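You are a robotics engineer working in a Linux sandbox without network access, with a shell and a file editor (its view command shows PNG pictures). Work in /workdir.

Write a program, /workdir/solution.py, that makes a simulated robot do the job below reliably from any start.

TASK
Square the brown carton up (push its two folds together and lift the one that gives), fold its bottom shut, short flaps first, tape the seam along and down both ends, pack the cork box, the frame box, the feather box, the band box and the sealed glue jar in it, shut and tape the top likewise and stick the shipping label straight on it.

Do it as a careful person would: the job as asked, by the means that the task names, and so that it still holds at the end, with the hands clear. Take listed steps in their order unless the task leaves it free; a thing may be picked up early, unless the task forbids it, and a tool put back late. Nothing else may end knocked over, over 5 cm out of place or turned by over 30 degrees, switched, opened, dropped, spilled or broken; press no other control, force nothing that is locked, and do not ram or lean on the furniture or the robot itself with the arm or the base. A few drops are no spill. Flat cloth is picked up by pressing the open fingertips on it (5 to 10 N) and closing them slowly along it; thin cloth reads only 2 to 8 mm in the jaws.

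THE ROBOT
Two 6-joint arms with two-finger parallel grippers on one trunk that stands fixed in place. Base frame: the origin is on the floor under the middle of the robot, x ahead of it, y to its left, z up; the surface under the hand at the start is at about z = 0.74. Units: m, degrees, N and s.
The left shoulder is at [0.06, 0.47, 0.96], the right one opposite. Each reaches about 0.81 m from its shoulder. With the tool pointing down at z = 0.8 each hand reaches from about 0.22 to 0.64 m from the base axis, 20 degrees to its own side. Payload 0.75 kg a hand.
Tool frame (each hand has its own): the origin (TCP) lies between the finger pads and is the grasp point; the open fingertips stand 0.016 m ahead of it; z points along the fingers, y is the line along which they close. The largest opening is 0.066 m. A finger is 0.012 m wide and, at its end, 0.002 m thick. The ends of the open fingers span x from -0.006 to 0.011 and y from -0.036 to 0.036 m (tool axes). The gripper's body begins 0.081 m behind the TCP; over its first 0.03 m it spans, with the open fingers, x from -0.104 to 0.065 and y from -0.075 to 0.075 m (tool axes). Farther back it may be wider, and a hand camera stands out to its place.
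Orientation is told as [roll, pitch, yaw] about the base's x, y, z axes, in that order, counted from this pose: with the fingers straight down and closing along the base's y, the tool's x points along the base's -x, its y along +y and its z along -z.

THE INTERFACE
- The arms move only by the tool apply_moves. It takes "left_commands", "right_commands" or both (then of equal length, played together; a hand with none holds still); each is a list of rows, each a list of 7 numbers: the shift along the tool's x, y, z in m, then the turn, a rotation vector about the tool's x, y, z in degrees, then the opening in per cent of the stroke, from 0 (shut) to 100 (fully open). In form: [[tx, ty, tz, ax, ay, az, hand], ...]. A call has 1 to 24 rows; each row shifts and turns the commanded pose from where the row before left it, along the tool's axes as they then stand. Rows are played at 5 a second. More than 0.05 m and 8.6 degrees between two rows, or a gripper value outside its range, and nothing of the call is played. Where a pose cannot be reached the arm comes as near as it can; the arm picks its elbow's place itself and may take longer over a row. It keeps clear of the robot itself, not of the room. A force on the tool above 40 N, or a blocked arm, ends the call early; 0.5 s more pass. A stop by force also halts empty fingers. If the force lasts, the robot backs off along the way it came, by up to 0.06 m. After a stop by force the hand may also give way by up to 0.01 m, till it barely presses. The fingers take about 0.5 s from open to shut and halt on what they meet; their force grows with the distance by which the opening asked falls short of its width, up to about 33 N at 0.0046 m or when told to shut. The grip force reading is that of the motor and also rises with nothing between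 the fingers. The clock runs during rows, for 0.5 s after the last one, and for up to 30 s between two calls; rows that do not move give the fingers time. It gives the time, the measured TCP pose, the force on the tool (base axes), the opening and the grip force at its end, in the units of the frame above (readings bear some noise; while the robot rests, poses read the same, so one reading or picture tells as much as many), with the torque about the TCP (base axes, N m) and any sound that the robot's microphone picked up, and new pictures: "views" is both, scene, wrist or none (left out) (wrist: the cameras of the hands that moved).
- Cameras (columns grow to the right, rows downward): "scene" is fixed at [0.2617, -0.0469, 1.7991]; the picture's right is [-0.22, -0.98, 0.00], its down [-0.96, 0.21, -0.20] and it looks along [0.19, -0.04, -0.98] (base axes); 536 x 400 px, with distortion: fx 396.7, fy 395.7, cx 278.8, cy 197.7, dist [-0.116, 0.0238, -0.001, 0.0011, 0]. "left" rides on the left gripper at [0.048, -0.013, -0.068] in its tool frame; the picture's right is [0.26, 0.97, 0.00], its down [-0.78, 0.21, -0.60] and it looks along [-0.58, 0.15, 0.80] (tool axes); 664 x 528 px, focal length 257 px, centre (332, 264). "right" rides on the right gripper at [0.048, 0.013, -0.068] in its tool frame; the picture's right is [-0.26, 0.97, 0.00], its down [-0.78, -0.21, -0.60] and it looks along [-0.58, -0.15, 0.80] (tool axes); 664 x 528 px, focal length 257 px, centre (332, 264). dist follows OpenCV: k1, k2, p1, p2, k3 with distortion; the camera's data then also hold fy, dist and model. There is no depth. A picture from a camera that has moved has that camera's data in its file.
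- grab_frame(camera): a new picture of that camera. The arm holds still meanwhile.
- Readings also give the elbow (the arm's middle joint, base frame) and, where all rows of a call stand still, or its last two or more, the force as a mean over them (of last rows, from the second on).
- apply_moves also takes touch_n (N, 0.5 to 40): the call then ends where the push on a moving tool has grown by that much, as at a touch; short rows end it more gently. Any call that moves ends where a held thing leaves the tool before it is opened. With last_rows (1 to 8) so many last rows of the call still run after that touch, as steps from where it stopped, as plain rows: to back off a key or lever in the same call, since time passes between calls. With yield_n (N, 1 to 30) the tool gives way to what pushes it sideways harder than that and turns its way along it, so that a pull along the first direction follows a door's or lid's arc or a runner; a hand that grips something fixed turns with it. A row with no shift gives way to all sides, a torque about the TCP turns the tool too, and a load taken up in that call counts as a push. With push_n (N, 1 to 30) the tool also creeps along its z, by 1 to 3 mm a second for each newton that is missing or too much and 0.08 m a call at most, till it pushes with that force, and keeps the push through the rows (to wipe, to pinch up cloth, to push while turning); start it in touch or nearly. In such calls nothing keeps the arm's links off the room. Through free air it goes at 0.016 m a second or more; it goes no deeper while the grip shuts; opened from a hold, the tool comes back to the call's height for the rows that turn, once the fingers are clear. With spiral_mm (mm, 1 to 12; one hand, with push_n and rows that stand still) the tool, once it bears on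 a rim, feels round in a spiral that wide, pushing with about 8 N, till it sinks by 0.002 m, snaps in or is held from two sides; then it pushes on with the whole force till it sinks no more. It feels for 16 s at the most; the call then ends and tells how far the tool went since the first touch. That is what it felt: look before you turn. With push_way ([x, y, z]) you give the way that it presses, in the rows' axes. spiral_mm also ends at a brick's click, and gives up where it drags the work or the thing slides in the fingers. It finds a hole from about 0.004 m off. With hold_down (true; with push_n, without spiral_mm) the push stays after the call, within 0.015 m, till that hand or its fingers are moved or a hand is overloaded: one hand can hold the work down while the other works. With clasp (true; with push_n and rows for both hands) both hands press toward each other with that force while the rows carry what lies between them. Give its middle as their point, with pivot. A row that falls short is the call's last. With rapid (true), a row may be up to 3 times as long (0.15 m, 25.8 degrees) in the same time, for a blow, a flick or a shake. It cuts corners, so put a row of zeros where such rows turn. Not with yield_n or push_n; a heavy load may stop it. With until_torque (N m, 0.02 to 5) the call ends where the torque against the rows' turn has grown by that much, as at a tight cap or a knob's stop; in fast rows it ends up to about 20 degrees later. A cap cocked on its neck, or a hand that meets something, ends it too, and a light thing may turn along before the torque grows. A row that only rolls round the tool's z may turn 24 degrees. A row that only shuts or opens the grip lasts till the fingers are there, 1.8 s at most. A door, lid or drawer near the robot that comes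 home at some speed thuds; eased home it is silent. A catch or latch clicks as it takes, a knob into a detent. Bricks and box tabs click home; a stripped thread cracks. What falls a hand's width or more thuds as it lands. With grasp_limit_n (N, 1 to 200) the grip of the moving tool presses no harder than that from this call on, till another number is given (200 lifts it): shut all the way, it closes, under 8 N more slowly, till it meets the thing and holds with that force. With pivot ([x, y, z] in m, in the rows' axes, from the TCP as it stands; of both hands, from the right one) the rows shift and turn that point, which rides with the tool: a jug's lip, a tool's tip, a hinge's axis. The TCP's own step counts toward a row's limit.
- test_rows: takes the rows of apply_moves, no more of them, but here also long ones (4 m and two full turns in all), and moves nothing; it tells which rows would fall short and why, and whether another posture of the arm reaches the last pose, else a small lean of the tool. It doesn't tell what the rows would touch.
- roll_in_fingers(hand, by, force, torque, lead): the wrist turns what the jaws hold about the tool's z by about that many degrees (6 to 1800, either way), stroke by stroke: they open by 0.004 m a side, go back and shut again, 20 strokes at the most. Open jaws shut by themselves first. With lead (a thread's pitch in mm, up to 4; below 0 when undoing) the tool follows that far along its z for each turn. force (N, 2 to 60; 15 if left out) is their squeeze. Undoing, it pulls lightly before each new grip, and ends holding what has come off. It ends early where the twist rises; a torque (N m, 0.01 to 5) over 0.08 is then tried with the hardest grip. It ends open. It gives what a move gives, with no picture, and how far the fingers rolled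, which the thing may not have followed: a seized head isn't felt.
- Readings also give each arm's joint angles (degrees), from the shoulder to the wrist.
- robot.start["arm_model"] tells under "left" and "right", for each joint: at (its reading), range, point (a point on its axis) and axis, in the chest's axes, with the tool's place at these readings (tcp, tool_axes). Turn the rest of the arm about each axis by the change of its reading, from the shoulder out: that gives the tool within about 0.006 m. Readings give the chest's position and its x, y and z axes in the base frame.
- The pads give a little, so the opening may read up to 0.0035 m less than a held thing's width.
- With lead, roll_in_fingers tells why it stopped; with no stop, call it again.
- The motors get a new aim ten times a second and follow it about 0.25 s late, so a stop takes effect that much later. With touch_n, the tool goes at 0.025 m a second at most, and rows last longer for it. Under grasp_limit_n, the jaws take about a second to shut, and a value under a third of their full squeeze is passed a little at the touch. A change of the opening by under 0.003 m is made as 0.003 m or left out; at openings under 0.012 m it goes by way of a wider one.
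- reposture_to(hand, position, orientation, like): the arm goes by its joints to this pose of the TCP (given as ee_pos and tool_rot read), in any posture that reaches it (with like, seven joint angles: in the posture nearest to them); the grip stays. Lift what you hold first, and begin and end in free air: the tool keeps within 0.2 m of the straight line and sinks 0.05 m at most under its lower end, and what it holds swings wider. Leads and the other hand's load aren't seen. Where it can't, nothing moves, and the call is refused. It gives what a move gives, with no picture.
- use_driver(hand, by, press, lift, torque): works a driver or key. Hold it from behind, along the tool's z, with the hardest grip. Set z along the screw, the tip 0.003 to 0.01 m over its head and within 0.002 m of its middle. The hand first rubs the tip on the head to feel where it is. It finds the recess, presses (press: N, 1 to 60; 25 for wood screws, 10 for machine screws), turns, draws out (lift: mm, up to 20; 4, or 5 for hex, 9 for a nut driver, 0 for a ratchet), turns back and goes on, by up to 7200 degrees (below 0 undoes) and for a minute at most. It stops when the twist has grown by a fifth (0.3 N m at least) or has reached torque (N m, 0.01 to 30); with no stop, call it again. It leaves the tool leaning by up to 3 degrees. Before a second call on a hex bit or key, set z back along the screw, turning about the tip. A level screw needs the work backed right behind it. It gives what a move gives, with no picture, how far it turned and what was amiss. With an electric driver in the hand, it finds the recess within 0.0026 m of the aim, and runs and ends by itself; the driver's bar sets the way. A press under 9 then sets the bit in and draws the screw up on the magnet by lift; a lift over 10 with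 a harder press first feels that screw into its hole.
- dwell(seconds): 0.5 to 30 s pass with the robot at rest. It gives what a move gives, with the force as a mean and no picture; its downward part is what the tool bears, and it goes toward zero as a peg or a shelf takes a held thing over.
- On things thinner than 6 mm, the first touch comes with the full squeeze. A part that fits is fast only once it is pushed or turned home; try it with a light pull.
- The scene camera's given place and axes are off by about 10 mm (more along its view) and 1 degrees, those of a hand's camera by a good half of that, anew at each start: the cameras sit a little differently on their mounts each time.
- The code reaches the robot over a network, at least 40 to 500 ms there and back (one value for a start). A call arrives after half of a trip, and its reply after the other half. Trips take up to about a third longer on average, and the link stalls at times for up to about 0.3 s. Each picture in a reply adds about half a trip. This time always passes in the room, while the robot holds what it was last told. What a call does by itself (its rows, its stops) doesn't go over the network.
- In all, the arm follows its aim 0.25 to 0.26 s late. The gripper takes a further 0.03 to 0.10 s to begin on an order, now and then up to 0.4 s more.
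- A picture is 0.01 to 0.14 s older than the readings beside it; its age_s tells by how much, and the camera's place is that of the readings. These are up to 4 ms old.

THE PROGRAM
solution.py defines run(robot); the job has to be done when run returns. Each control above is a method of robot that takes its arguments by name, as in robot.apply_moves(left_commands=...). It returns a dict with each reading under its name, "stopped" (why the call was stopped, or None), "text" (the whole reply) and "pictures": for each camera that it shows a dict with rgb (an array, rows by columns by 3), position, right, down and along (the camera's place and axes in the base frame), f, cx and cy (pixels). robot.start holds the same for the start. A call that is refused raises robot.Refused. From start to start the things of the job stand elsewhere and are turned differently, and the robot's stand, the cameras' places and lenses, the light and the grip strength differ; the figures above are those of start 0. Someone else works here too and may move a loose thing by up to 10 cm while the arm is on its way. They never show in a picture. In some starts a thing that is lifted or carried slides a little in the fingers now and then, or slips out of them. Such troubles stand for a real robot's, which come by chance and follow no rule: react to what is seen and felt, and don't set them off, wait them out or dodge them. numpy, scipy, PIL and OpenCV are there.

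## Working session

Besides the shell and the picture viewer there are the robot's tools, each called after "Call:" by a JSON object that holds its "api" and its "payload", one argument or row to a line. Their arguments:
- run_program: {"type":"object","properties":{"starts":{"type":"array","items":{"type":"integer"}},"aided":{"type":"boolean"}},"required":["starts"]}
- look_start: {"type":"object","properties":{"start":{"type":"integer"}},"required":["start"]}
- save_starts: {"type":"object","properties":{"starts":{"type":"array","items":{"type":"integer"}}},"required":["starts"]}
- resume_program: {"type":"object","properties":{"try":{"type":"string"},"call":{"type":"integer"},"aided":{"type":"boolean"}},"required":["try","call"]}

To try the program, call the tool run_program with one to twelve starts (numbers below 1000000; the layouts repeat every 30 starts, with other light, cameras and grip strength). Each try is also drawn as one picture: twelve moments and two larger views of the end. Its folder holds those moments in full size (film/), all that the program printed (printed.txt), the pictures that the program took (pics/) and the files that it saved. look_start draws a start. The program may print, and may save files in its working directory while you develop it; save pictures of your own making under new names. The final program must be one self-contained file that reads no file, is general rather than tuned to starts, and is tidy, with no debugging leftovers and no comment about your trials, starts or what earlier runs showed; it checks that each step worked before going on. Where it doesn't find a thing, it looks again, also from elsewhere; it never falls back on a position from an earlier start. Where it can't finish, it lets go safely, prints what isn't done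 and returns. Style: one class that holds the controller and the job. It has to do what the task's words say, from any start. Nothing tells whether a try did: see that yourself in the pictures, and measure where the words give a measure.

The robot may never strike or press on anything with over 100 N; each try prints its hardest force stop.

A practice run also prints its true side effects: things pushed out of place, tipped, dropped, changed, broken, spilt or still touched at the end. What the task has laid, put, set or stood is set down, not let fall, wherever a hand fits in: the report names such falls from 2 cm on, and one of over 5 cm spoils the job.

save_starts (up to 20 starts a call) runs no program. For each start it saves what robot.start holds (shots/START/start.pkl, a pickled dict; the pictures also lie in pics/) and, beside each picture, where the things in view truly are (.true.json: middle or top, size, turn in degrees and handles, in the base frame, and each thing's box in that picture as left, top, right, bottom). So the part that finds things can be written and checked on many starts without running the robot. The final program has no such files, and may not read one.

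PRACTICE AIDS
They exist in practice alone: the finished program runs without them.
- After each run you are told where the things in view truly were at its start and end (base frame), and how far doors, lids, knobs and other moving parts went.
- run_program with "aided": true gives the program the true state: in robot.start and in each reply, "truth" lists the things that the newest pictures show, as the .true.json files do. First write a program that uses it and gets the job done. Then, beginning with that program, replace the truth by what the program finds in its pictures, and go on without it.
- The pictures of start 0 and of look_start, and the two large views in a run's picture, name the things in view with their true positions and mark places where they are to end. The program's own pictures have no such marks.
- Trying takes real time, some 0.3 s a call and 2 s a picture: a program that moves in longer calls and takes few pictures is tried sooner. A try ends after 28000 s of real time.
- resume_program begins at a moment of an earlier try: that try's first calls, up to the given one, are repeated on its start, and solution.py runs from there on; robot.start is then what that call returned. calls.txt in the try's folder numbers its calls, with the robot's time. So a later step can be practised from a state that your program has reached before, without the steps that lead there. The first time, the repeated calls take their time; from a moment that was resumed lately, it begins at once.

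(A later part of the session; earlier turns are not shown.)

```bash
cd /workdir && cat src/00_head.py src/20_shapes.py src/70_setup.py | cut -c1-200
```

```text
"""Squares a flat carton up, tapes its bottom, packs it, tapes its top and labels it.

Lengths are in metres, angles in degrees, forces in newtons; poses are 4 x 4 matrices in the base frame.
"""
import functools
import itertools
import re

import cv2
import numpy as np
from scipy import sparse
from scipy.sparse.csgraph import connected_components
from scipy.spatial.transform import Rotation

LEFT, RIGHT = HANDS = ('left', 'right')
SIDE, OTHER = {LEFT: 1, RIGHT: -1}, {LEFT: RIGHT, RIGHT: LEFT}
X, Y, Z = np.eye(3)

# The arms.
UPPER_ARM, FOREARM, HAND, ELBOW_OFFSET = 0.30585, 0.3, 0.1997, 11.228
LIMITS = np.array([[-175, -104, 2, -175, -105, -175], [175, 70, 178, 175, 126, 175]])
STIFFNESS = np.array([3.3, 4.6, 6.0, 1.1, 3.0, 0.35])  # N m per degree
STROKE = 0.066
FINGER_SPHERES = 20
FINGERTIP = np.array([0.004, 0.0, 0.016])


def block(centre, size):
    """A box, as the matrix that maps the cube from -1 to 1 onto it."""
    return shift(centre) @ np.diag([*np.divide(size, 2), 1])


def drum(centre, radius, height, count=8):
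    """An upright cylinder made of boxes."""
    slab = block((0, 0, 0), (2 * radius, 2 * radius * np.tan(np.pi / 2 / count), height))
    return shift(centre) @ turn(Z, np.arange(count) * 180 / count) @ slab


def edge_points(boxes, spacing):
    """Points along the edges of boxes: for each its box, its place in the cube and its edge's axis."""
    index, places, along = [], [], []
    for k, axis in itertools.product(range(len(boxes)), range(3)):
        count = int(np.ceil(2 * norm(boxes[k, :3, axis]) / spacing))
        grid = np.meshgrid((2 * np.arange(count) + 1) / count - 1, (-1, 1), (-1, 1))
        places.append(np.roll(np.reshape(grid, (3, -1)).T, axis, 1))
        index += [k] * 4 * count
        along += [axis] * 4 * count
    return np.array(index), np.c_[np.vstack(places), np.ones(len(index))], np.array(along)


def on_boxes(boxes, index, places):
    return np.einsum('nij,nj->ni', boxes[index, :3], places)


def wireframe(boxes, spacing=0.025):
    """Evenly thinned points on the edges of boxes."""
    points = on_boxes(boxes, *edge_points(boxes, spacing / 3)[:2])
    points = points[np.argsort(-norm(points - points.mean(0)))]
    return points[np.unique(np.round(points / spacing), axis=0, return_index=True)[1]]


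def distance(points, boxes):
    """Signed distance of each point from each box."""
    half = np.linalg.norm(boxes[:, :3, :3], axis=1)
    ways = boxes[:, :3, :3] / half[:, None]
    local = np.tensordot(points, ways, (-1, 1)) - np.einsum('ki,kij->kj', boxes[:, :3, 3], ways)
    beyond = np.abs(local) - half
    return norm(np.maximum(beyond, 0)) + np.minimum(beyond.max(-1), 0)


def cast(origin, rays, boxes):
    """How far each ray runs, in its own lengths, till it meets one of the boxes."""
    back = np.linalg.inv(boxes)
    start = back[:, :3, :3] @ origin + back[:, :3, 3]
    way = np.tensordot(rays, back[:, :3, :3], (-1, 2)) + 1e-12
    enter, leave = ((-np.sign(way) - start) / way).max(-1), ((np.sign(way) - start) / way).min(-1)
    return np.where((enter < leave) & (enter > 0), enter, np.inf).min(-1)


def hand_spheres(opening):
    """Spheres (x, y, z, radius) that fill the fingers, their rail, the cameras and the wrist."""
    finger = [(0.004, 0.004, 0.0, 0.009), (-0.009, 0.007, -0.001, 0.011), (-0.024, 0.01, -0.003, 0.015),
              (-0.044, 0.013, -0.008, 0.02), (-0.064, 0.013, -0.006, 0.01)]
    spheres = [(x, side * (opening / 2 + r), z, r) for z, r, *xs in finger for x in xs for side in (1, -1)]
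    spheres += [(x, y, -0.092, 0.016) for y in np.linspace(-0.06, 0.06, 7) for x in (-0.01, 0.01)]
    spheres += [(0.05, 0, -0.082, 0.02), (-0.05, 0, -0.13, 0.018)]
    spheres += [(x, y, z, 0.02) for x, z in ((-0.1, -0.115), (-0.08, -0.128), (-0.105, -0.135))
                for y in (-0.008, 0.008)]
    return np.array(spheres + [(-0.008, 0, z, 0.036) for z in (-0.125, -0.16, -0.2)])


def arm_spheres(hand, q, carried):
    """Centres and radii of spheres round an arm and what it carries, for a stack of postures."""
    tool, elbow, wrist = forward(hand, q)
    centres = carried[:, :3] @ np.swapaxes(tool[:, :3, :3], 1, 2) + tool[:, None, :3, 3]
    links = [np.linspace(wrist, elbow, 8, axis=1), np.linspace(elbow, shoulder(hand), 6, axis=1)]
    return np.concatenate([centres, *links], 1), np.r_[carried[:, 3], np.full(14, 0.04)]


# Colours as ranges of hue, saturation and value, once the picture is balanced on the table's green.
TABLE_GREEN = vec(0.3825, 0.5, 0.435)
COLOURS = {
    'table': ((115, 175), (0.13, 0.34), (0.12, 9)),
    'card': ((25, 52), (0.27, 1), (0.1, 9)),
    'tape': ((22, 41), (0.54, 1), (0.1, 9)),
    'red': ((-15, 15), (0.35, 1), (0.1, 9)),
    'yellow': ((42, 62), (0.42, 1), (0.1, 9)),
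    'green': ((120, 160), (0.35, 1), (0.08, 9)),
    'blue': ((200, 230), (0.36, 1), (0.1, 9)),
    'white': ((-180, 360), (-1, 0.12), (0.36, 9)),
}

# The things of the job, each in its own frame.
TABLE, CARTON, GUN, LABEL, FEEDER = 'table', 'carton', 'tape gun', 'shipping label', 'label feeder'
CORKS, FRAMES, FEATHERS, BANDS, JAR = 'cork box', 'frame box', 'feather box', 'band box', 'glue jar'
GOODS = {CORKS: ('blue', vec(0.084, 0.055, 0.027)), FRAMES: ('green', vec(0.095, 0.042, 0.04)),
         FEATHERS: ('yellow', vec(0.09, 0.05, 0.03)), BANDS: ('red', vec(0.06, 0.045, 0.029)),
         JAR: ('white', vec(0.044, 0.044, 0.038))}
SHAPES = {name: {colour: block((0, 0, 0), size)[None]} for name, (colour, size) in GOODS.items()}
SHAPES[JAR] = {'white': drum((0, 0, 0), 0.022, 0.038)}
SHAPES[LABEL] = {'white': block((0, 0, 0), (0.114, 0.076, 0.0004))[None]}
SHAPES[FEEDER] = {None: block((0.027, 0, -0.0385), (0.118, 0.12, 0.074))[None]}
# The gun's origin is the middle of its roller; x runs from the handle to the roller, y toward the roll.
SHAPES[GUN] = {
    'tape': drum((-0.107, 0.0595, 0), 0.0537, 0.049, 14),
    'red': np.array([block((-0.2305, 0.0315, 0), (0.129, 0.022, 0.028)),
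                     block((-0.2305, 0.0315, 0), (0.129, 0.019, 0.031)),
                     *drum((-0.107, 0.0595, 0.024), 0.0367, 0.002, 10)]),
    None: np.array([block((-0.03, 0.01, 0), (0.085, 0.045, 0.05))]),
}
RESTING = {GUN: 0.029, LABEL: 0.075, CARTON: 0.006, **{name: size[2] / 2 for name, (_, size) in GOODS.items()}}
ROLLER, NOSE = 0.0125, vec(0.015, 0, -0.029)
GUN_GRASP = shift((-0.186, 0.0315, -0.009)) @ pointing(0, 50, 180)

# The carton's x runs along its length and its z toward the end that is being worked on.
LENGTH, WIDTH, BOARD, FLAP = 0.21, 0.15, 0.0035, 0.0755
LONG_HINGE, SHORT_HINGE = 0.0505, 0.047
END, FACE = LENGTH / 2 + BOARD, LONG_HINGE + BOARD / 2
# The flaps that each hand works on.
LONG_FLAP, SHORT_FLAP = {LEFT: 0, RIGHT: 2}, {LEFT: 1, RIGHT: 3}

# Where both arms reach all sides of the carton.
WORK_SPOT, WORK_YAW = vec(0.39, -0.13), 143
# Where the right hand reaches into it both ways round, and each thing's place in it: x, y, layer and yaw.
PACKING_SPOT, PACKING_YAW = vec(0.38, -0.19), 100
SLOTS = {CORKS: (-0.032, -0.027, 0, 90), FEATHERS: (0.03, -0.025, 0, 90), BANDS: (-0.033, 0.046, 0, 0),
         JAR: (0.024, 0.047, 0, 0), FRAMES: (0, -0.022, 0.029, 90)}
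# Azimuth, slope and roll with which the left hand fits between the table and the opening carton.
PIN_HOLDS = ((-15, 42, 70), (-25, 39, 60), (-30, 36, 50))


def wall_frame(skew, k):
    """The middle of a wall, with x along it and y inward; `skew` is the angle between the walls."""
    middle = (1 if k in (1, 2) else -1) * (LENGTH * X if k % 2 else WIDTH * heading(skew)) / 2
    return shift(middle) @ turn(Z, 180 * (k // 2) + skew * (k % 2)) @ shift(-BOARD / 2 * Y)


def flap_frame(skew, k, fold, end=1):
    """The middle of a flap's hinge, turned inward with the flap."""
    return wall_frame(skew, k) @ shift(end * (SHORT_HINGE if k % 2 else LONG_HINGE) * Z) @ turn(X, -end * fold)


def carton_panels(bends):
    """Walls and flaps; `bends` holds the angle between the walls, then the four upper and four lower folds."""
    panels = []
    for k, (span, hinge) in enumerate([(LENGTH, LONG_HINGE), (WIDTH, SHORT_HINGE)] * 2):
        panels.append(wall_frame(bends[0], k) @ block((0, 0, 0), (span, BOARD, 2 * hinge)))
        for end, fold in ((1, bends[1 + k]), (-1, bends[5 + k])):
            panels.append(flap_frame(bends[0], k, fold, end) @ block(end * FLAP / 2 * Z, (span - 0.004, BOARD, FLAP)))
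    return np.array(panels)


def edge_grasp(along, lean, roll, depth=0.03, tilt=0.0):
    """The tool on a flap's free edge, in the flap's frame; it leans along the flap and tilts outward from it."""
    return tip_at((along, 0, FLAP - depth), turn(X, tilt) @ turn(Y, 180 + lean) @ turn(Z, roll))


def before_edge(grasp):
    """Where the tool waits before it takes a flap."""
    tip = apply(grasp, FINGERTIP)
    return shift((tip[0], 0, FLAP + 0.016)) @ turn(X, 57 * grasp[1, 2]) @ shift(-tip) @ grasp


def label_grasp(swing, side):
    """The tool on the label's free end, swung round in the plane of the pads."""
    return tip_at((-0.045, 0, 0), pointing(0, 25, 90 * side) @ turn(Y, swing * side))


def drooping_label():
    """The label as it hangs from the fingers."""
    strips, end = [], shift(-0.045 * X) @ turn(Y, 25) @ shift(-0.012 * X)
    for bend in (0, 12, 6, 2):
        end = end @ turn(Y, bend) @ shift(0.0285 * X)
        strips.append(end @ block(-0.014 * X, (0.029, 0.076, 0.0004)))
    return np.array(strips)


# The ways of the label's held end, off the feeder and on to the carton.
PEELING = ((0, 0, 0.006), (-0.02, 0, 0.012), (-0.04, 0, 0.03), (-0.06, 0, 0.11))
LAYING = ((0.023, 0, 0.1), (0.023, 0, 0.064), (0.012, 0, 0.045), (0.004, 0, 0.025), (0.001, 0, 0.012))

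CELL = 0.005
GRID = np.stack(np.meshgrid(np.arange(0.15, 0.85, CELL), np.arange(-0.8, 0.55, CELL), 0, indexing='ij'), -1)[:, :, 0]
CORNERS = np.array(list(itertools.product((-1, 1), repeat=3)))
# How far a thing may be from where it is thought to be: shift, turn, then the carton's bends.
ON_TABLE = (0.03, 0.03, 0, 0, 0, 15)
LYING = (0.03, 0.03, 0.01, 0, 0, 15, 15, *[3] * 8)
STANDING = (0.03, 0.03, 0.001, 0, 0, 10, 3, *[8] * 4)
INSIDE = (0.01, 0.01, 0.003, 3, 5, 10)
HANGING = (0.02, 0.02, 0.01, 4, 4, 8, 15, *[3] * 8)


def first(items):
    return items[0]

    # ------------------------------------------------------------------ squaring the carton up

    def pin_pose(self, flat, hold, height=0.0, inward=0.0):
        """The left hand's shut fingertips on the strip of the lower layer that the upper one leaves bare."""
        spot = apply(flat, (-0.055, 0, SHORT_HINGE + FLAP - inward))
        spot[2] = self.table + BOARD + height
        return tip_at(spot, turn(Z, bearing(-flat[:3, 2])) @ pointing(*hold), vec(0.005, -0.002, 0))

    def lift_pose(self, flat, hold, angle, radius=0.14):
        """The right hand's lower fingertip under the fold that gives, with the walls opened by an angle."""
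        along, (slope, swing, side) = flat[:3, 0], hold
        hinge = apply(flat, (0.03, 0, 0.085)) * (1, 1, 0) + (self.table + BOARD) * Z
        spot = hinge + radius * (cos(angle) * along + sin(angle) * Z) + 0.005 * (sin(angle) * along - cos(angle) * Z)
        attitude = pointing(bearing(-along) + swing, max(35, slope - 0.8 * angle), 90 * side)
        return tip_at(spot, attitude, -side * STROKE / 2 * Y)

    def plan_squaring(self):
        """A place for the flat carton where both hands can open it, and the room that this takes."""
        here, plans = self.place[CARTON], []
        sheet = block((-0.005, 0.02, 0), (0.385, 0.06, 0.27))
        points = {name: wireframe(self.place[name] @ self.body(name), 0.012) for name in (GUN, FEEDER, *GOODS)}
        staying = [name for name in GOODS if name not in self.in_the_way(self.work_room())]
        for x, y, yaw in itertools.product(np.arange(0.435, 0.52, 0.015), np.arange(-0.24, -0.05, 0.02),
                                           range(-125, -79, 5)):
            flat = shift((x, y, here[2, 3])) @ turn(Z, yaw) @ shift(WIDTH / 2 * X) @ turn(X, 90)
            holds = [hold for hold in PIN_HOLDS if self.pin_margin(flat, hold) > 7]
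            if holds:
                swept = np.array(line(here, flat, count=6)[1:]) @ sheet
                tight = -min(0, apply(flat, (0, 0, LONG_HINGE + FLAP))[0] - self.edges[0] + 0.01,
                             distance(points[GUN], swept).min(), 3 * distance(points[FEEDER], swept).min())
                room = np.array([*swept, *self.hand_room(self.pin_pose(flat, holds[0]), 0)])
                step = between(here, flat)
                moved = sum(distance(points[name], room).min() < 0 for name in staying)
                plans.append((60 * norm(step[:3]) + 0.1 * norm(step[3:]) + 5 * moved + 1000 * tight, flat, room))
        for _, flat, room in sorted(plans, key=first):
            if self.squaring_grips(flat, list(GOODS))[0] > 6:
                return flat, room
        raise RuntimeError('there is no place to open the carton')

    def pin_margin(self, flat, hold):
        """How well the left hand reaches the strip, with the lower aim of its push clear of the robot's stand."""
        pose, spheres = self.pin_pose(flat, hold), hand_spheres(0)
        stand = distance(apply(raised(pose, -0.035), spheres[:, :3]), self.fixtures[0][None])[:, 0] - spheres[:, 3]
        return min(leeway(self.posture(LEFT, pose, 1)), 1000 * stand.min() + 6)

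    def squaring_grips(self, flat, skip=()):
        """The margin with which the hands can open the carton where it lies, and how each is best held."""
        skip = (CARTON, *HANDS, *skip)
        pin = max(PIN_HOLDS, key=lambda hold: min(self.pin_margin(flat, hold), 7))
        _, left = self.choose(LEFT, [[self.pin_pose(flat, pin, 0, inward) for inward in (-0.005, 0.008)]], 0, 0, skip)
        holds = list(itertools.product((50, 60, 70), (0, -15, 15), (1, -1)))
        lifts = [[self.lift_pose(flat, hold, *stage) for stage in ((4, 0.165), (25, 0.18), (50, 0.165), (110, 0.165))]
                 for hold in holds]
        j, right = self.choose(RIGHT, lifts, 0.1 * np.abs(holds).sum(1), STROKE, skip, enough=10)
        return min(left, right, self.pin_margin(flat, pin)), pin, holds[j]

    def slide_flat(self, target):
        """Slides the flat carton toward a pose under the right hand's fingertips; small circles let it turn."""
        def hold(pose, azimuth):
            return tip_at(apply(pose, (-0.01, 0.005, 0)), pointing(bearing(pose[:3, 0]) + azimuth, 86))

        azimuth, = self.best(RIGHT, zip(range(0, 360, 30)),
                             lambda azimuth: [hold(self.place[CARTON], azimuth), hold(target, azimuth)],
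                             lambda azimuth: 0.02 * abs(azimuth - 120), opening=STROKE)
        self.move(RIGHT, raised(hold(self.place[CARTON], azimuth), 0.05), STROKE)
        if self.see(CARTON, ('scene', RIGHT)) > 0.02:
            return
        twist = wrap(bearing(target[:3, 0]) - bearing(self.place[CARTON][:3, 0]))
        start, end = hold(self.place[CARTON], azimuth), hold(target, azimuth + np.clip(0.6 * twist, -12, 12))
        self.touch(RIGHT, start, -Z)
        self.press(RIGHT, -10 * Z)
        circles = round(abs(twist) / 8)
        path = line(start, end, count=max(16 * circles, len(line(start, end, 0.006))))
        angles = np.linspace(0, 360 * circles, len(path) + 1)[1:]
        path = np.array([shift(0.008 * min(1, angle / 120, (angles[-1] - angle) / 120) * heading(angle)) @ pose
                         for angle, pose in zip(angles, path)])
        self.play({RIGHT: path}, {RIGHT: 5 * unit(np.diff(path[:, :3, 3], axis=0, prepend=[start[:3, 3]])) - 10 * Z})
        self.press(RIGHT, 0 * Z)
        self.go_by(RIGHT, 0.06 * Z)
        self.place[CARTON] = target
        self.see(CARTON, ('scene', RIGHT))

    def touch(self, hand, target, way):
        """Brings a hand up to a surface, the last part slowly and along `way`."""
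        self.go(hand, shift(-0.016 * way) @ target, 0.015)
        self.trim(hand)
        self.go(hand, target, 0.004)

    def open_carton(self):
        """Pushes the right fold toward the left one and lifts it, while the left hand holds the lower layer."""
        self.see(CARTON, ('scene',))
        heights = itertools.cycle((0.003, 0.0045, 0.0015))
        for _ in range(15):
            if self.bends[0] > 25:
                return
            target, room = self.plan_squaring()
            self.make_room([*room, *self.work_room()])
            step = between(self.place[CARTON], target)
            if norm(step[:3]) > 0.03 or self.squaring_grips(self.place[CARTON])[0] < 3:
                self.slide_flat(line(self.place[CARTON], target, 1, 30)[0])
            else:
                self.lift_fold(next(heights))
        raise RuntimeError('the carton does not open')

    def opened(self, flat, angle):
        """Notes that the walls have opened by an angle over a front wall that has stayed put."""
        self.place[CARTON] = flat @ shift(WIDTH / 2 * (heading(angle) - heading(2)))
        self.bends[0] = angle

    def lift_fold(self, height):
        """One try at opening the flat carton, with the left fingers coming in at a height."""
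        _, pin, hold = self.squaring_grips(self.place[CARTON])
        self.move(RIGHT, raised(self.lift_pose(self.place[CARTON], hold, 4, 0.165), 0.06), STROKE)
        self.move(LEFT, self.pin_pose(self.place[CARTON], pin, 0.065, -0.006), 0)
        if self.see(CARTON) > 0.01:
            return False
        flat = self.place[CARTON]
        self.touch(LEFT, self.pin_pose(flat, pin, height + 0.003, -0.008), -Z)
        self.go(LEFT, self.pin_pose(flat, pin, height + 0.002, -0.006), 0.001)
        self.trim(LEFT)
        self.go(LEFT, self.pin_pose(flat, pin, height, 0.002), 0.002)
        self.trace('in')
        self.go(LEFT, self.pin_pose(flat, pin, 0, 0.008), 0.0008, force=-16 * Z)
        self.see(CARTON)
        flat = self.place[CARTON]
        self.touch(RIGHT, self.lift_pose(flat, hold, 2, 0.158), -Z)
        self.trace('z%.1f' % (1e3 * (apply(self.tool(RIGHT), (.004, -hold[2] * .035, .016))[2] - self.table)))
        self.go(RIGHT, self.lift_pose(flat, hold, 2.3), 0.003)
        self.trace('z%.1f' % (1e3 * (apply(self.tool(RIGHT), (.004, -hold[2] * .035, .016))[2] - self.table)))
        self.play({RIGHT: [self.lift_pose(flat, hold, angle) for angle in np.arange(3, 46, 2)]})
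        self.opened(flat, 42)
        share = self.fit(CARTON, self.look('scene', LEFT), self.place[CARTON], (0.01, 0.01, 0, 0, 0, 4, 0.3))[0]
        self.trace('lift %.2f' % share)
        if share < 0.7:
            self.press(LEFT, 0 * Z)
            self.go(LEFT, self.pin_pose(flat, pin, 0.005, -0.008), 0.004)
            self.play({RIGHT: [self.lift_pose(flat, hold, angle) for angle in np.arange(43, 3, -2.5)]})
            self.go(RIGHT, self.lift_pose(flat, hold, 4, 0.17), 0.01)
            self.opened(flat, 2)
        else:
            arc = [self.lift_pose(flat, hold, angle, 0.148 - angle / 4000) for angle in np.arange(48, 106, 3)]
            self.play({RIGHT: arc})
            self.wait(10)
            self.trace('top')
            self.play({RIGHT: arc[::-1]})
            self.go(RIGHT, self.lift_pose(flat, hold, 25, 0.19), 0.01)
            self.press(LEFT, 0 * Z)
            self.go_by(LEFT, 0.012 * Z, 0.004)
            self.opened(flat, 54)
        self.go(LEFT, self.pin_pose(flat, pin, 0.065, -0.008), 0.015)
        self.go(LEFT, self.pin_pose(flat, pin, 0.1, -0.03), 0.015)
        self.park(LEFT)
        self.see(CARTON, ('scene', RIGHT), LYING)

    def work_room(self):
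        """The space in which the carton is stood up, shut and turned over, and the space that it then walls off."""
        return [shift((*WORK_SPOT, self.table)) @ box for box in (
            turn(Z, WORK_YAW) @ block((0, 0, 0), (0.33, 0.22, 0.2)), block((0.02, -0.02, 0), (0.28, 0.29, 0.2)),
            block((0.25, -0.07, 0), (0.2, 0.34, 0.2)))]
```

```bash
cd /workdir && cat src/60_goods.py src/72_stand.py src/90_run.py | cut -c1-200
```

```text
    # ------------------------------------------------------------------ carrying things

    def pick(self, hand, name, grasp, width, limit=14):
        """Takes a thing up with the tool at `grasp` in its frame; False if it is no longer where it was."""
        self.move(hand, raised(self.place[name] @ grasp, 0.07), STROKE)
        if self.see(name, (hand, 'scene')) > 0.015:
            return False
        self.go(hand, raised(self.place[name] @ grasp, 0.04), 0.008)
        self.trim(hand)
        if self.see(name, (hand,)) > 0.015:
            return False
        self.go(hand, raised(self.place[name] @ grasp, 0.033), 0.004)
        self.go(hand, self.place[name] @ grasp, 0.006)
        self.grip(hand, 0, grasp_limit_n=limit)
        if abs(self.gap(hand) + 0.001 - width) > 0.005:
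            self.grip(hand, STROKE, grasp_limit_n=200)
            self.go_by(hand, 0.07 * Z)
            return False
        self.held[hand] = name, np.linalg.inv(grasp)
        if name != GUN:
            self.go_by(hand, 0.06 * Z, 0.01)
        return True

    def check_grip(self, hand, *cameras):
        """Sees how a thing has slid between the pads; tells whether it was seen there."""
        name, grip = self.held[hand]
        views = self.look(*cameras or [hand])
        tool = self.tool(hand)
        slide, droops = (0.004, (0, -6, -12, 6)) if name == GUN else (0.01, (0,))
        share, pose, _ = max((self.fit(name, views, tool @ turn(Y, droop) @ grip, (slide, 0.0005, slide, 0.5, 10, 0.5),
                                       tool) for droop in droops), key=first)
        if self.has_lost(hand):
            raise RuntimeError(f'the {name} slipped out of the fingers')
        if share > 0.4:
            self.held[hand] = name, np.linalg.solve(tool, pose)
        self.trace('grip %.2f %s' % (share, (between(tool @ grip, pose) * np.repeat([1e3, 1], 3)).round()), name)
        return share > 0.4

    def holding_at(self, hand, pose):
        """The tool pose that brings the held thing to a pose."""
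        return pose @ np.linalg.inv(self.held[hand][1])

    def let_go(self, hand, opening=STROKE):
        name = self.held[hand][0]
        self.place[name] = self.pose_of(name)
        del self.held[hand]
        self.grip(hand, opening, grasp_limit_n=200)

    def put(self, hand, pose):
        """Sets the held thing down on the table."""
        name = self.held[hand][0]
        self.move(hand, self.holding_at(hand, raised(pose, 0.06)))
        self.check_grip(hand, 'scene', hand)
        self.go(hand, self.holding_at(hand, raised(pose, 0.018)), 0.01)
        self.trim(hand)
        self.go(hand, self.holding_at(hand, pose), 0.005)
        self.let_go(hand)
        self.place[name] = pose
        self.go_by(hand, 0.07 * Z, 0.015)
        self.see(name, (hand, 'scene'))

    def plan_carry(self, hand, name, poses, costs):
        """The cheapest way for a hand to bring one of the goods to one of the poses.

        Gives the cost, the tool's pose on the thing before and after the fingers square it, its width and the pose.
        """
        size, options = self.size[name], []
        yaws = range(0, 360, 20) if name == JAR else range(0, 360, 90 if size[0] < 0.061 else 180)
        for yaw, slope, (lean, twist) in itertools.product(yaws, (90, 80, 70, 60, 50, 42),
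                                                           ((0, 0), (13, 0), (-13, 0), (0, 18), (0, -18))):
            width = size[0] if yaw % 180 == 90 else size[1]
            if not (lean or twist) or width < 0.056 and name != JAR:
                tip = (0.008 + 0.0004 * abs(lean) - size[2] / 2) * Z + 0.01 * cos(slope) * heading(yaw)
                grasp = tip_at(tip, pointing(yaw, slope))
                options.append((0.05 * abs(80 - slope) + 3 * (width > 0.058) + 80 * width * bool(lean or twist),
                                turn(heading(yaw), lean) @ turn(Z, twist) @ grasp, grasp, width))
        margins = np.minimum(self.margins(hand, self.place[name] @ [option[1] for option in options], [name]), 9)
        ranked = [(cost - margin, *rest) for margin, (cost, *rest) in zip(margins, options) if margin > -1]
        best = (np.inf, None, None, None, None)
        for cost, taking, grasp, width in sorted(ranked, key=first)[:4] if len(poses) else ():
            paths = np.stack([raised(poses @ grasp, height) for height in np.linspace(0, 0.07, 4)], 1)
            k, margin = self.choose(hand, paths, costs, STROKE, [name], enough=9)
            if margin > 2:
                best = min(best, (cost + costs[k] - margin, taking, grasp, width, poses[k]), key=first)
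        return best

    def free_places(self, name, spot, keep_out=(), within=1.0):
        """The poses in which one of the goods could stand on the table, and what each costs."""
        cells = GRID[::4, ::4].reshape(-1, 3)
        cells = cells[(norm(cells[:, :2] - spot) < within) & (cells[:, 0] < 0.62)]
        rest = (self.table + self.size[name][2] / 2) * Z
        boxes = np.array([*self.obstacles([name]), *keep_out, self.place[LABEL] @ block(0.01 * X, (0.19, 0.15, 0.2))])
        poses, costs = [], []
        for yaw in range(0, 360, 30):
            points = cells[:, None] + rest + wireframe(turn(Z, yaw) @ self.body(name))
            room = distance(points, boxes).min((1, 2))
            inside = (points[..., 0].min(1) > self.edges[0]) & (points[..., 1].max(1) < self.edges[1])
            for cell, spare in zip(cells[inside & (room > 0.008)], room[inside & (room > 0.008)]):
                poses.append(shift(cell + rest) @ turn(Z, yaw))
                costs.append(40 * norm(cell[:2] - spot) + 150 * max(cell[0] - 0.54, 0) - 250 * min(spare, 0.03))
        return np.reshape(poses, (-1, 4, 4)), np.array(costs)

    def ferry(self, name, spot, keep_out, onward=None):
        """Moves one of the goods to the free place nearest to a spot; tells whether there was a way.

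        With `onward` grasps, it has to be a place from which the right hand can take it with one of them.
        """
        for _ in range(4):
            poses, costs = self.free_places(name, spot, keep_out, 1 if onward is None else 0.16)
            if onward is not None:
                suited = self.margins(RIGHT, poses[:, None] @ onward[::len(onward) // 2], [name, LEFT]).max(1) > 9
                poses, costs = poses[suited], costs[suited]
            plans = {hand: self.plan_carry(hand, name, poses, costs) for hand in HANDS}
            hand = min(plans, key=lambda hand: plans[hand][0])
            _, taking, grasp, width, pose = plans[hand]
            if grasp is None:
                return False
            self.park(OTHER[hand])
            if self.pick(hand, name, taking, width):
                self.held[hand] = name, np.linalg.inv(grasp)
                self.put(hand, pose)
                return True
        raise RuntimeError(f'the {name} cannot be picked up')

    def put_aside(self, hand):
        """Sets one of the goods down on the nearest free place."""
        name = self.held[hand][0]
        poses, costs = self.free_places(name, self.place[name][:2, 3])
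        paths = np.stack([self.holding_at(hand, raised(poses, height)) for height in (0, 0.03, 0.06)], 1)
        self.put(hand, poses[self.choose(hand, paths, costs, STROKE, enough=12)[0]])

    def in_the_way(self, boxes, room=0.0):
        return [name for name in GOODS if name not in self.packed
                and distance(wireframe(self.place[name] @ self.body(name)), np.array(boxes)).min() < room]

    def hand_room(self, pose, opening):
        """Boxes round those parts of a hand that come low enough to meet the goods."""
        spheres = hand_spheres(opening)
        return [block(centre, [2 * radius + 0.02] * 3) for centre, radius
                in zip(apply(pose, spheres[:, :3]), spheres[:, 3]) if centre[2] - radius < self.table + 0.05]

    def make_room(self, boxes):
        """Moves the goods that stand in the boxes aside."""
        for _ in range(8):
            self.park(*HANDS)
            self.review()
            names = sorted(self.in_the_way(boxes), key=lambda name: -self.place[name][1, 3])
            if not any(self.ferry(name, vec(0.38, 0.16), boxes) for name in names):
                break
        if self.in_the_way(boxes, -0.02):
            raise RuntimeError('there is no room to work on the table')


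    # ------------------------------------------------------------------ handling the open carton

    def flap(self, k, fold=None):
        """The frame of one of the flaps at the end that is being worked on."""
        return self.place[CARTON] @ flap_frame(self.bends[0], k, self.bends[1 + k] if fold is None else fold)

    def standing(self, spot=WORK_SPOT, yaw=WORK_YAW):
        """The carton's pose when it stands at a spot, on its lower flaps' edges or on its shut bottom."""
        return shift((*spot, self.table + (FACE if self.bends[5] > 45 else LONG_HINGE + FLAP))) @ turn(Z, yaw)

    def take_flap(self, hand, grasp, spread):
        """Shuts a hand on its long flap."""
        k = LONG_FLAP[hand]
        for _ in range(4):
            self.move(hand, self.flap(k) @ before_edge(grasp), 0.045)
            if self.see(CARTON, ('scene', hand), spread) < 0.02:
                self.go(hand, self.flap(k) @ grasp, 0.01)
                self.trim(hand)
                self.grip(hand, 0)
                if self.clamped(hand):
                    return
                self.leave_flap(hand)
        raise RuntimeError(f'the {hand} hand does not get hold of the flap')

    def leave_flap(self, hand):
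        self.held.pop(hand, None)
        self.grip(hand, 0.045)
        self.go_by(hand, 0.05 * self.flap(LONG_FLAP[hand])[:3, 2], 0.015)

    def stand_up(self, along, states):
        """The right hand takes the carton by its flap and holds it upright over the work spot.

        Gives the grasp, one with which the hand can follow the flap through states.
        """
        def stages():
            lying = self.place[CARTON]
            middle = self.standing()[:3, 3] + (0.02, -0.03, 0.07)
            return raised(lying, 0.06), axes(Z, np.cross(Z, lying[:3, 0]), middle), raised(self.standing(), 0.06)

        def path(lean, roll, tilt):
            grasp = edge_grasp(along, lean, roll, tilt=tilt)
            return [self.flap(2) @ before_edge(grasp), self.flap(2) @ grasp,
                    *(pose @ straight @ edge_grasp(along, lean, roll)
                      for a, b in zip(stages(), stages()[1:]) for pose in (a, *line(a, b, count=4))),
                    *(self.standing() @ flap_frame(skew, 2, fold) @ edge_grasp(along, lean, roll)
                      for skew, fold in states)]

        straight = flap_frame(self.bends[0], 2, self.bends[3])
        lean, roll, tilt = self.best(RIGHT, itertools.product(range(-40, 41, 10), (0, 180), (0, 8, 16, 22)), path,
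                                     lambda lean, roll, tilt: 0.1 * abs(lean) + 0.15 * tilt,
                                     opening=0.045, skip=[CARTON])
        self.take_flap(RIGHT, edge_grasp(along, lean, roll, tilt=tilt), LYING)
        grasp = edge_grasp(along, lean, roll)
        lifted, upright, over = stages()
        self.held[RIGHT] = CARTON, np.linalg.inv(straight @ grasp)
        self.go(RIGHT, self.holding_at(RIGHT, lifted), 0.01, 3)
        self.go(RIGHT, self.holding_at(RIGHT, upright), 0.012, 4)
        self.move(RIGHT, self.holding_at(RIGHT, over))
        self.go(RIGHT, self.holding_at(RIGHT, raised(over, -0.045)), 0.01)
        self.trim(RIGHT)
        self.place[CARTON] = self.pose_of(CARTON)
        del self.held[RIGHT]
        if not self.clamped(RIGHT):
            raise RuntimeError('the carton slipped out of the fingers')
        return grasp

    def work_flaps(self, pose, grasps, states):
        """Leads the long flaps through states, each the angle between the walls and the flaps' fold."""
        self.play({hand: [pose @ flap_frame(skew, LONG_FLAP[hand], fold) @ grasp for skew, fold in states]
                   for hand, grasp in grasps.items()})

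    def flap_grasp(self, hand, along, pose, states):
        """The grasp with which a hand can follow its long flap through states."""
        def path(lean, roll):
            return [self.flap(k) @ before_edge(edge_grasp(along, lean, roll)),
                    *(pose @ flap_frame(skew, k, fold) @ edge_grasp(along, lean, roll) for skew, fold in states)]

        k = LONG_FLAP[hand]
        return edge_grasp(along, *self.best(hand, itertools.product((20, 30, 40, 50, 60), (0, 180)), path,
                                            lambda lean, roll: 0.05 * lean, opening=0.045, skip=[CARTON]))

    def spread_flaps(self, pose, grasps, fold):
        """Both hands bend the long flaps outward, out of the way; then the left one lets go."""
        self.work_flaps(pose, grasps, np.linspace((90, 0), (90, fold), 14))
        self.wait(5)
        self.trace('spread')
        self.work_flaps(pose, grasps, np.linspace((90, fold), (90, fold / 2), 8))
        self.place[CARTON], self.bends[[0, 1, 3]] = pose, (90, fold / 2, fold / 2)
        self.leave_flap(LEFT)

    def set_down(self, pose, grasp):
        """The right hand draws the carton by its near flap to a pose, just clear of the table, and lets go."""
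        grip = flap_frame(self.bends[0], 2, self.bends[3]) @ grasp
        self.play({RIGHT: [raised(stage @ grip, 0.008) for stage in line(self.place[CARTON], pose, 0.008, 3)]})
        self.go(RIGHT, pose @ grip, 0.003)
        self.place[CARTON] = pose
        self.leave_flap(RIGHT)
        self.see(CARTON, ('scene', RIGHT), STANDING)

    def square_walls(self):
        """Stands the carton bottom up and folds its corners the other way, so far that they spring back square."""
        pose, peak = raised(self.standing(), 0.015), 152
        states = [(self.bends[0], 0), (peak, 0), (90, 0), (90, -15), (90, -30)]
        grasps = {RIGHT: self.stand_up(0.075, states)}
        for _ in range(4):
            grasps[LEFT] = self.flap_grasp(LEFT, 0.075, pose, states)
            self.take_flap(LEFT, grasps[LEFT], HANGING)
            self.work_flaps(pose, grasps, np.linspace((self.bends[0], 0), (peak, 0), 24))
            self.wait(10)
            self.trace('peak')
            self.work_flaps(pose, grasps, np.linspace((peak, 0), (90, 0), 18))
            self.spread_flaps(pose, grasps, -30)
            self.see(CARTON, spread=HANGING)
            miss = 90 - self.bends[0]
            if abs(miss) < 4:
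                break
            peak = np.clip(peak + 1.6 * miss, 20, 172) if miss * (peak - 90) > 0 else 90 + 15 * np.sign(miss)
        self.set_down(self.standing(), grasps[RIGHT])
        if abs(self.bends[0] - 90) > 7:
            raise RuntimeError('the carton does not stay square')

    def shift_carton(self, spot=WORK_SPOT, yaw=WORK_YAW, within=0.02):
        """Draws the standing carton to a place by its near flap, unless it is there."""
        target = self.standing(spot, yaw)
        for _ in range(4):
            step = between(self.place[CARTON], target)
            if norm(step[:3]) < within and norm(step[3:]) < 300 * within:
                return
            self.park(LEFT)
            local = flap_frame(self.bends[0], 2, self.bends[3])
            grasp = edge_grasp(0, *self.best(
                RIGHT, itertools.product((0, 20, 40, -20), (0, 180)),
                lambda *hold: [pose @ local @ edge_grasp(0, *hold, depth) for pose, depth in
                               ((self.place[CARTON], -0.02), (self.place[CARTON], 0.04), (target, 0.04))],
                lambda lean, roll: 0.1 * abs(lean - 20), opening=0.045, skip=[CARTON]), 0.04)
            self.take_flap(RIGHT, grasp, STANDING)
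            self.set_down(target, grasp)
        raise RuntimeError('the carton does not come to its place')

    # ------------------------------------------------------------------ the job

    def release_carton(self, hand):
        """Lowers the carton to the table, unless the other hand still has it, and lets go of its flap."""
        pose = self.pose_of(CARTON)
        if not self.clamped(OTHER[hand]):
            self.go_by(hand, self.resting(pose)[:3, 3] - pose[:3, 3], 0.005)
            self.place[CARTON] = self.resting(pose)
        self.leave_flap(hand)

    def clear_hand(self, hand):
        """Sets down what a hand holds and takes it off the work."""
        if self.has_lost(hand):
            del self.held[hand]
            self.grip(hand, 0.03, grasp_limit_n=200)
        elif self.clamped(hand) and self.held.get(hand, (CARTON,))[0] == CARTON:
            self.release_carton(hand)
        self.withdraw(hand)
        if hand in self.held and not self.holds(LABEL):
            self.reposture(hand, self.aim[hand])
            if self.holds(GUN):
                self.put_gun_back()
            else:
                self.put_aside(hand)
        self.park(hand)
        self.reposture(hand, self.aim[hand])

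    def let_go_safely(self):
        """Clears both hands, an empty one first, however often that is interrupted."""
        waiting = sorted(HANDS, key=self.held.__contains__)
        for hand in waiting * 3:
            if hand in waiting:
                try:
                    self.forget_aims()
                    self.clear_hand(hand)
                    waiting.remove(hand)
                except (RuntimeError, self.robot.Refused) as trouble:
                    print(f'While clearing the {hand} hand: {trouble}.')

    def attempt(self, step, tries=4):
        """Does a step; after a mishap the hands let go, the table is looked over and the step is taken up again."""
        for left in reversed(range(tries)):
            try:
                return step()
            except (RuntimeError, self.robot.Refused) as trouble:
                print(f'Mishap: {trouble}.')
                self.trace('MISHAP')
                self.let_go_safely()
                if not left:
                    raise
                if CARTON in self.place:
                    self.see(CARTON, ('scene',), STANDING if self.place[CARTON][2, 2] > 0.5 else LYING)
                    self.review()

    def steps(self):
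        return [('find the things', self.survey), ('open the carton', self.open_carton),
                ('square the carton up', self.square_walls), ('fold the short bottom flaps', self.fold_short_flaps),
                ('shut and tape the bottom', self.seal), ('turn the carton over', self.turn_over),
                *((f'pack the {name}', functools.partial(self.pack, name)) for name in SLOTS),
                ('fold the short top flaps', self.fold_short_flaps), ('shut and tape the top', self.seal),
                ('lay the label on', self.lay_label), ('rub the label down', self.rub_label)]

    def run(self):
        steps = self.steps()
        for k, (_, step) in enumerate(steps):
            try:
                self.attempt(step)
            except (RuntimeError, self.robot.Refused) as trouble:
                print(f'Gave up, because {trouble}. Not done: {", ".join(what for what, _ in steps[k:])}.')
                return
        print('The carton is packed, taped and labelled.')


def run(robot):
    CartonPacker(robot).run()
```

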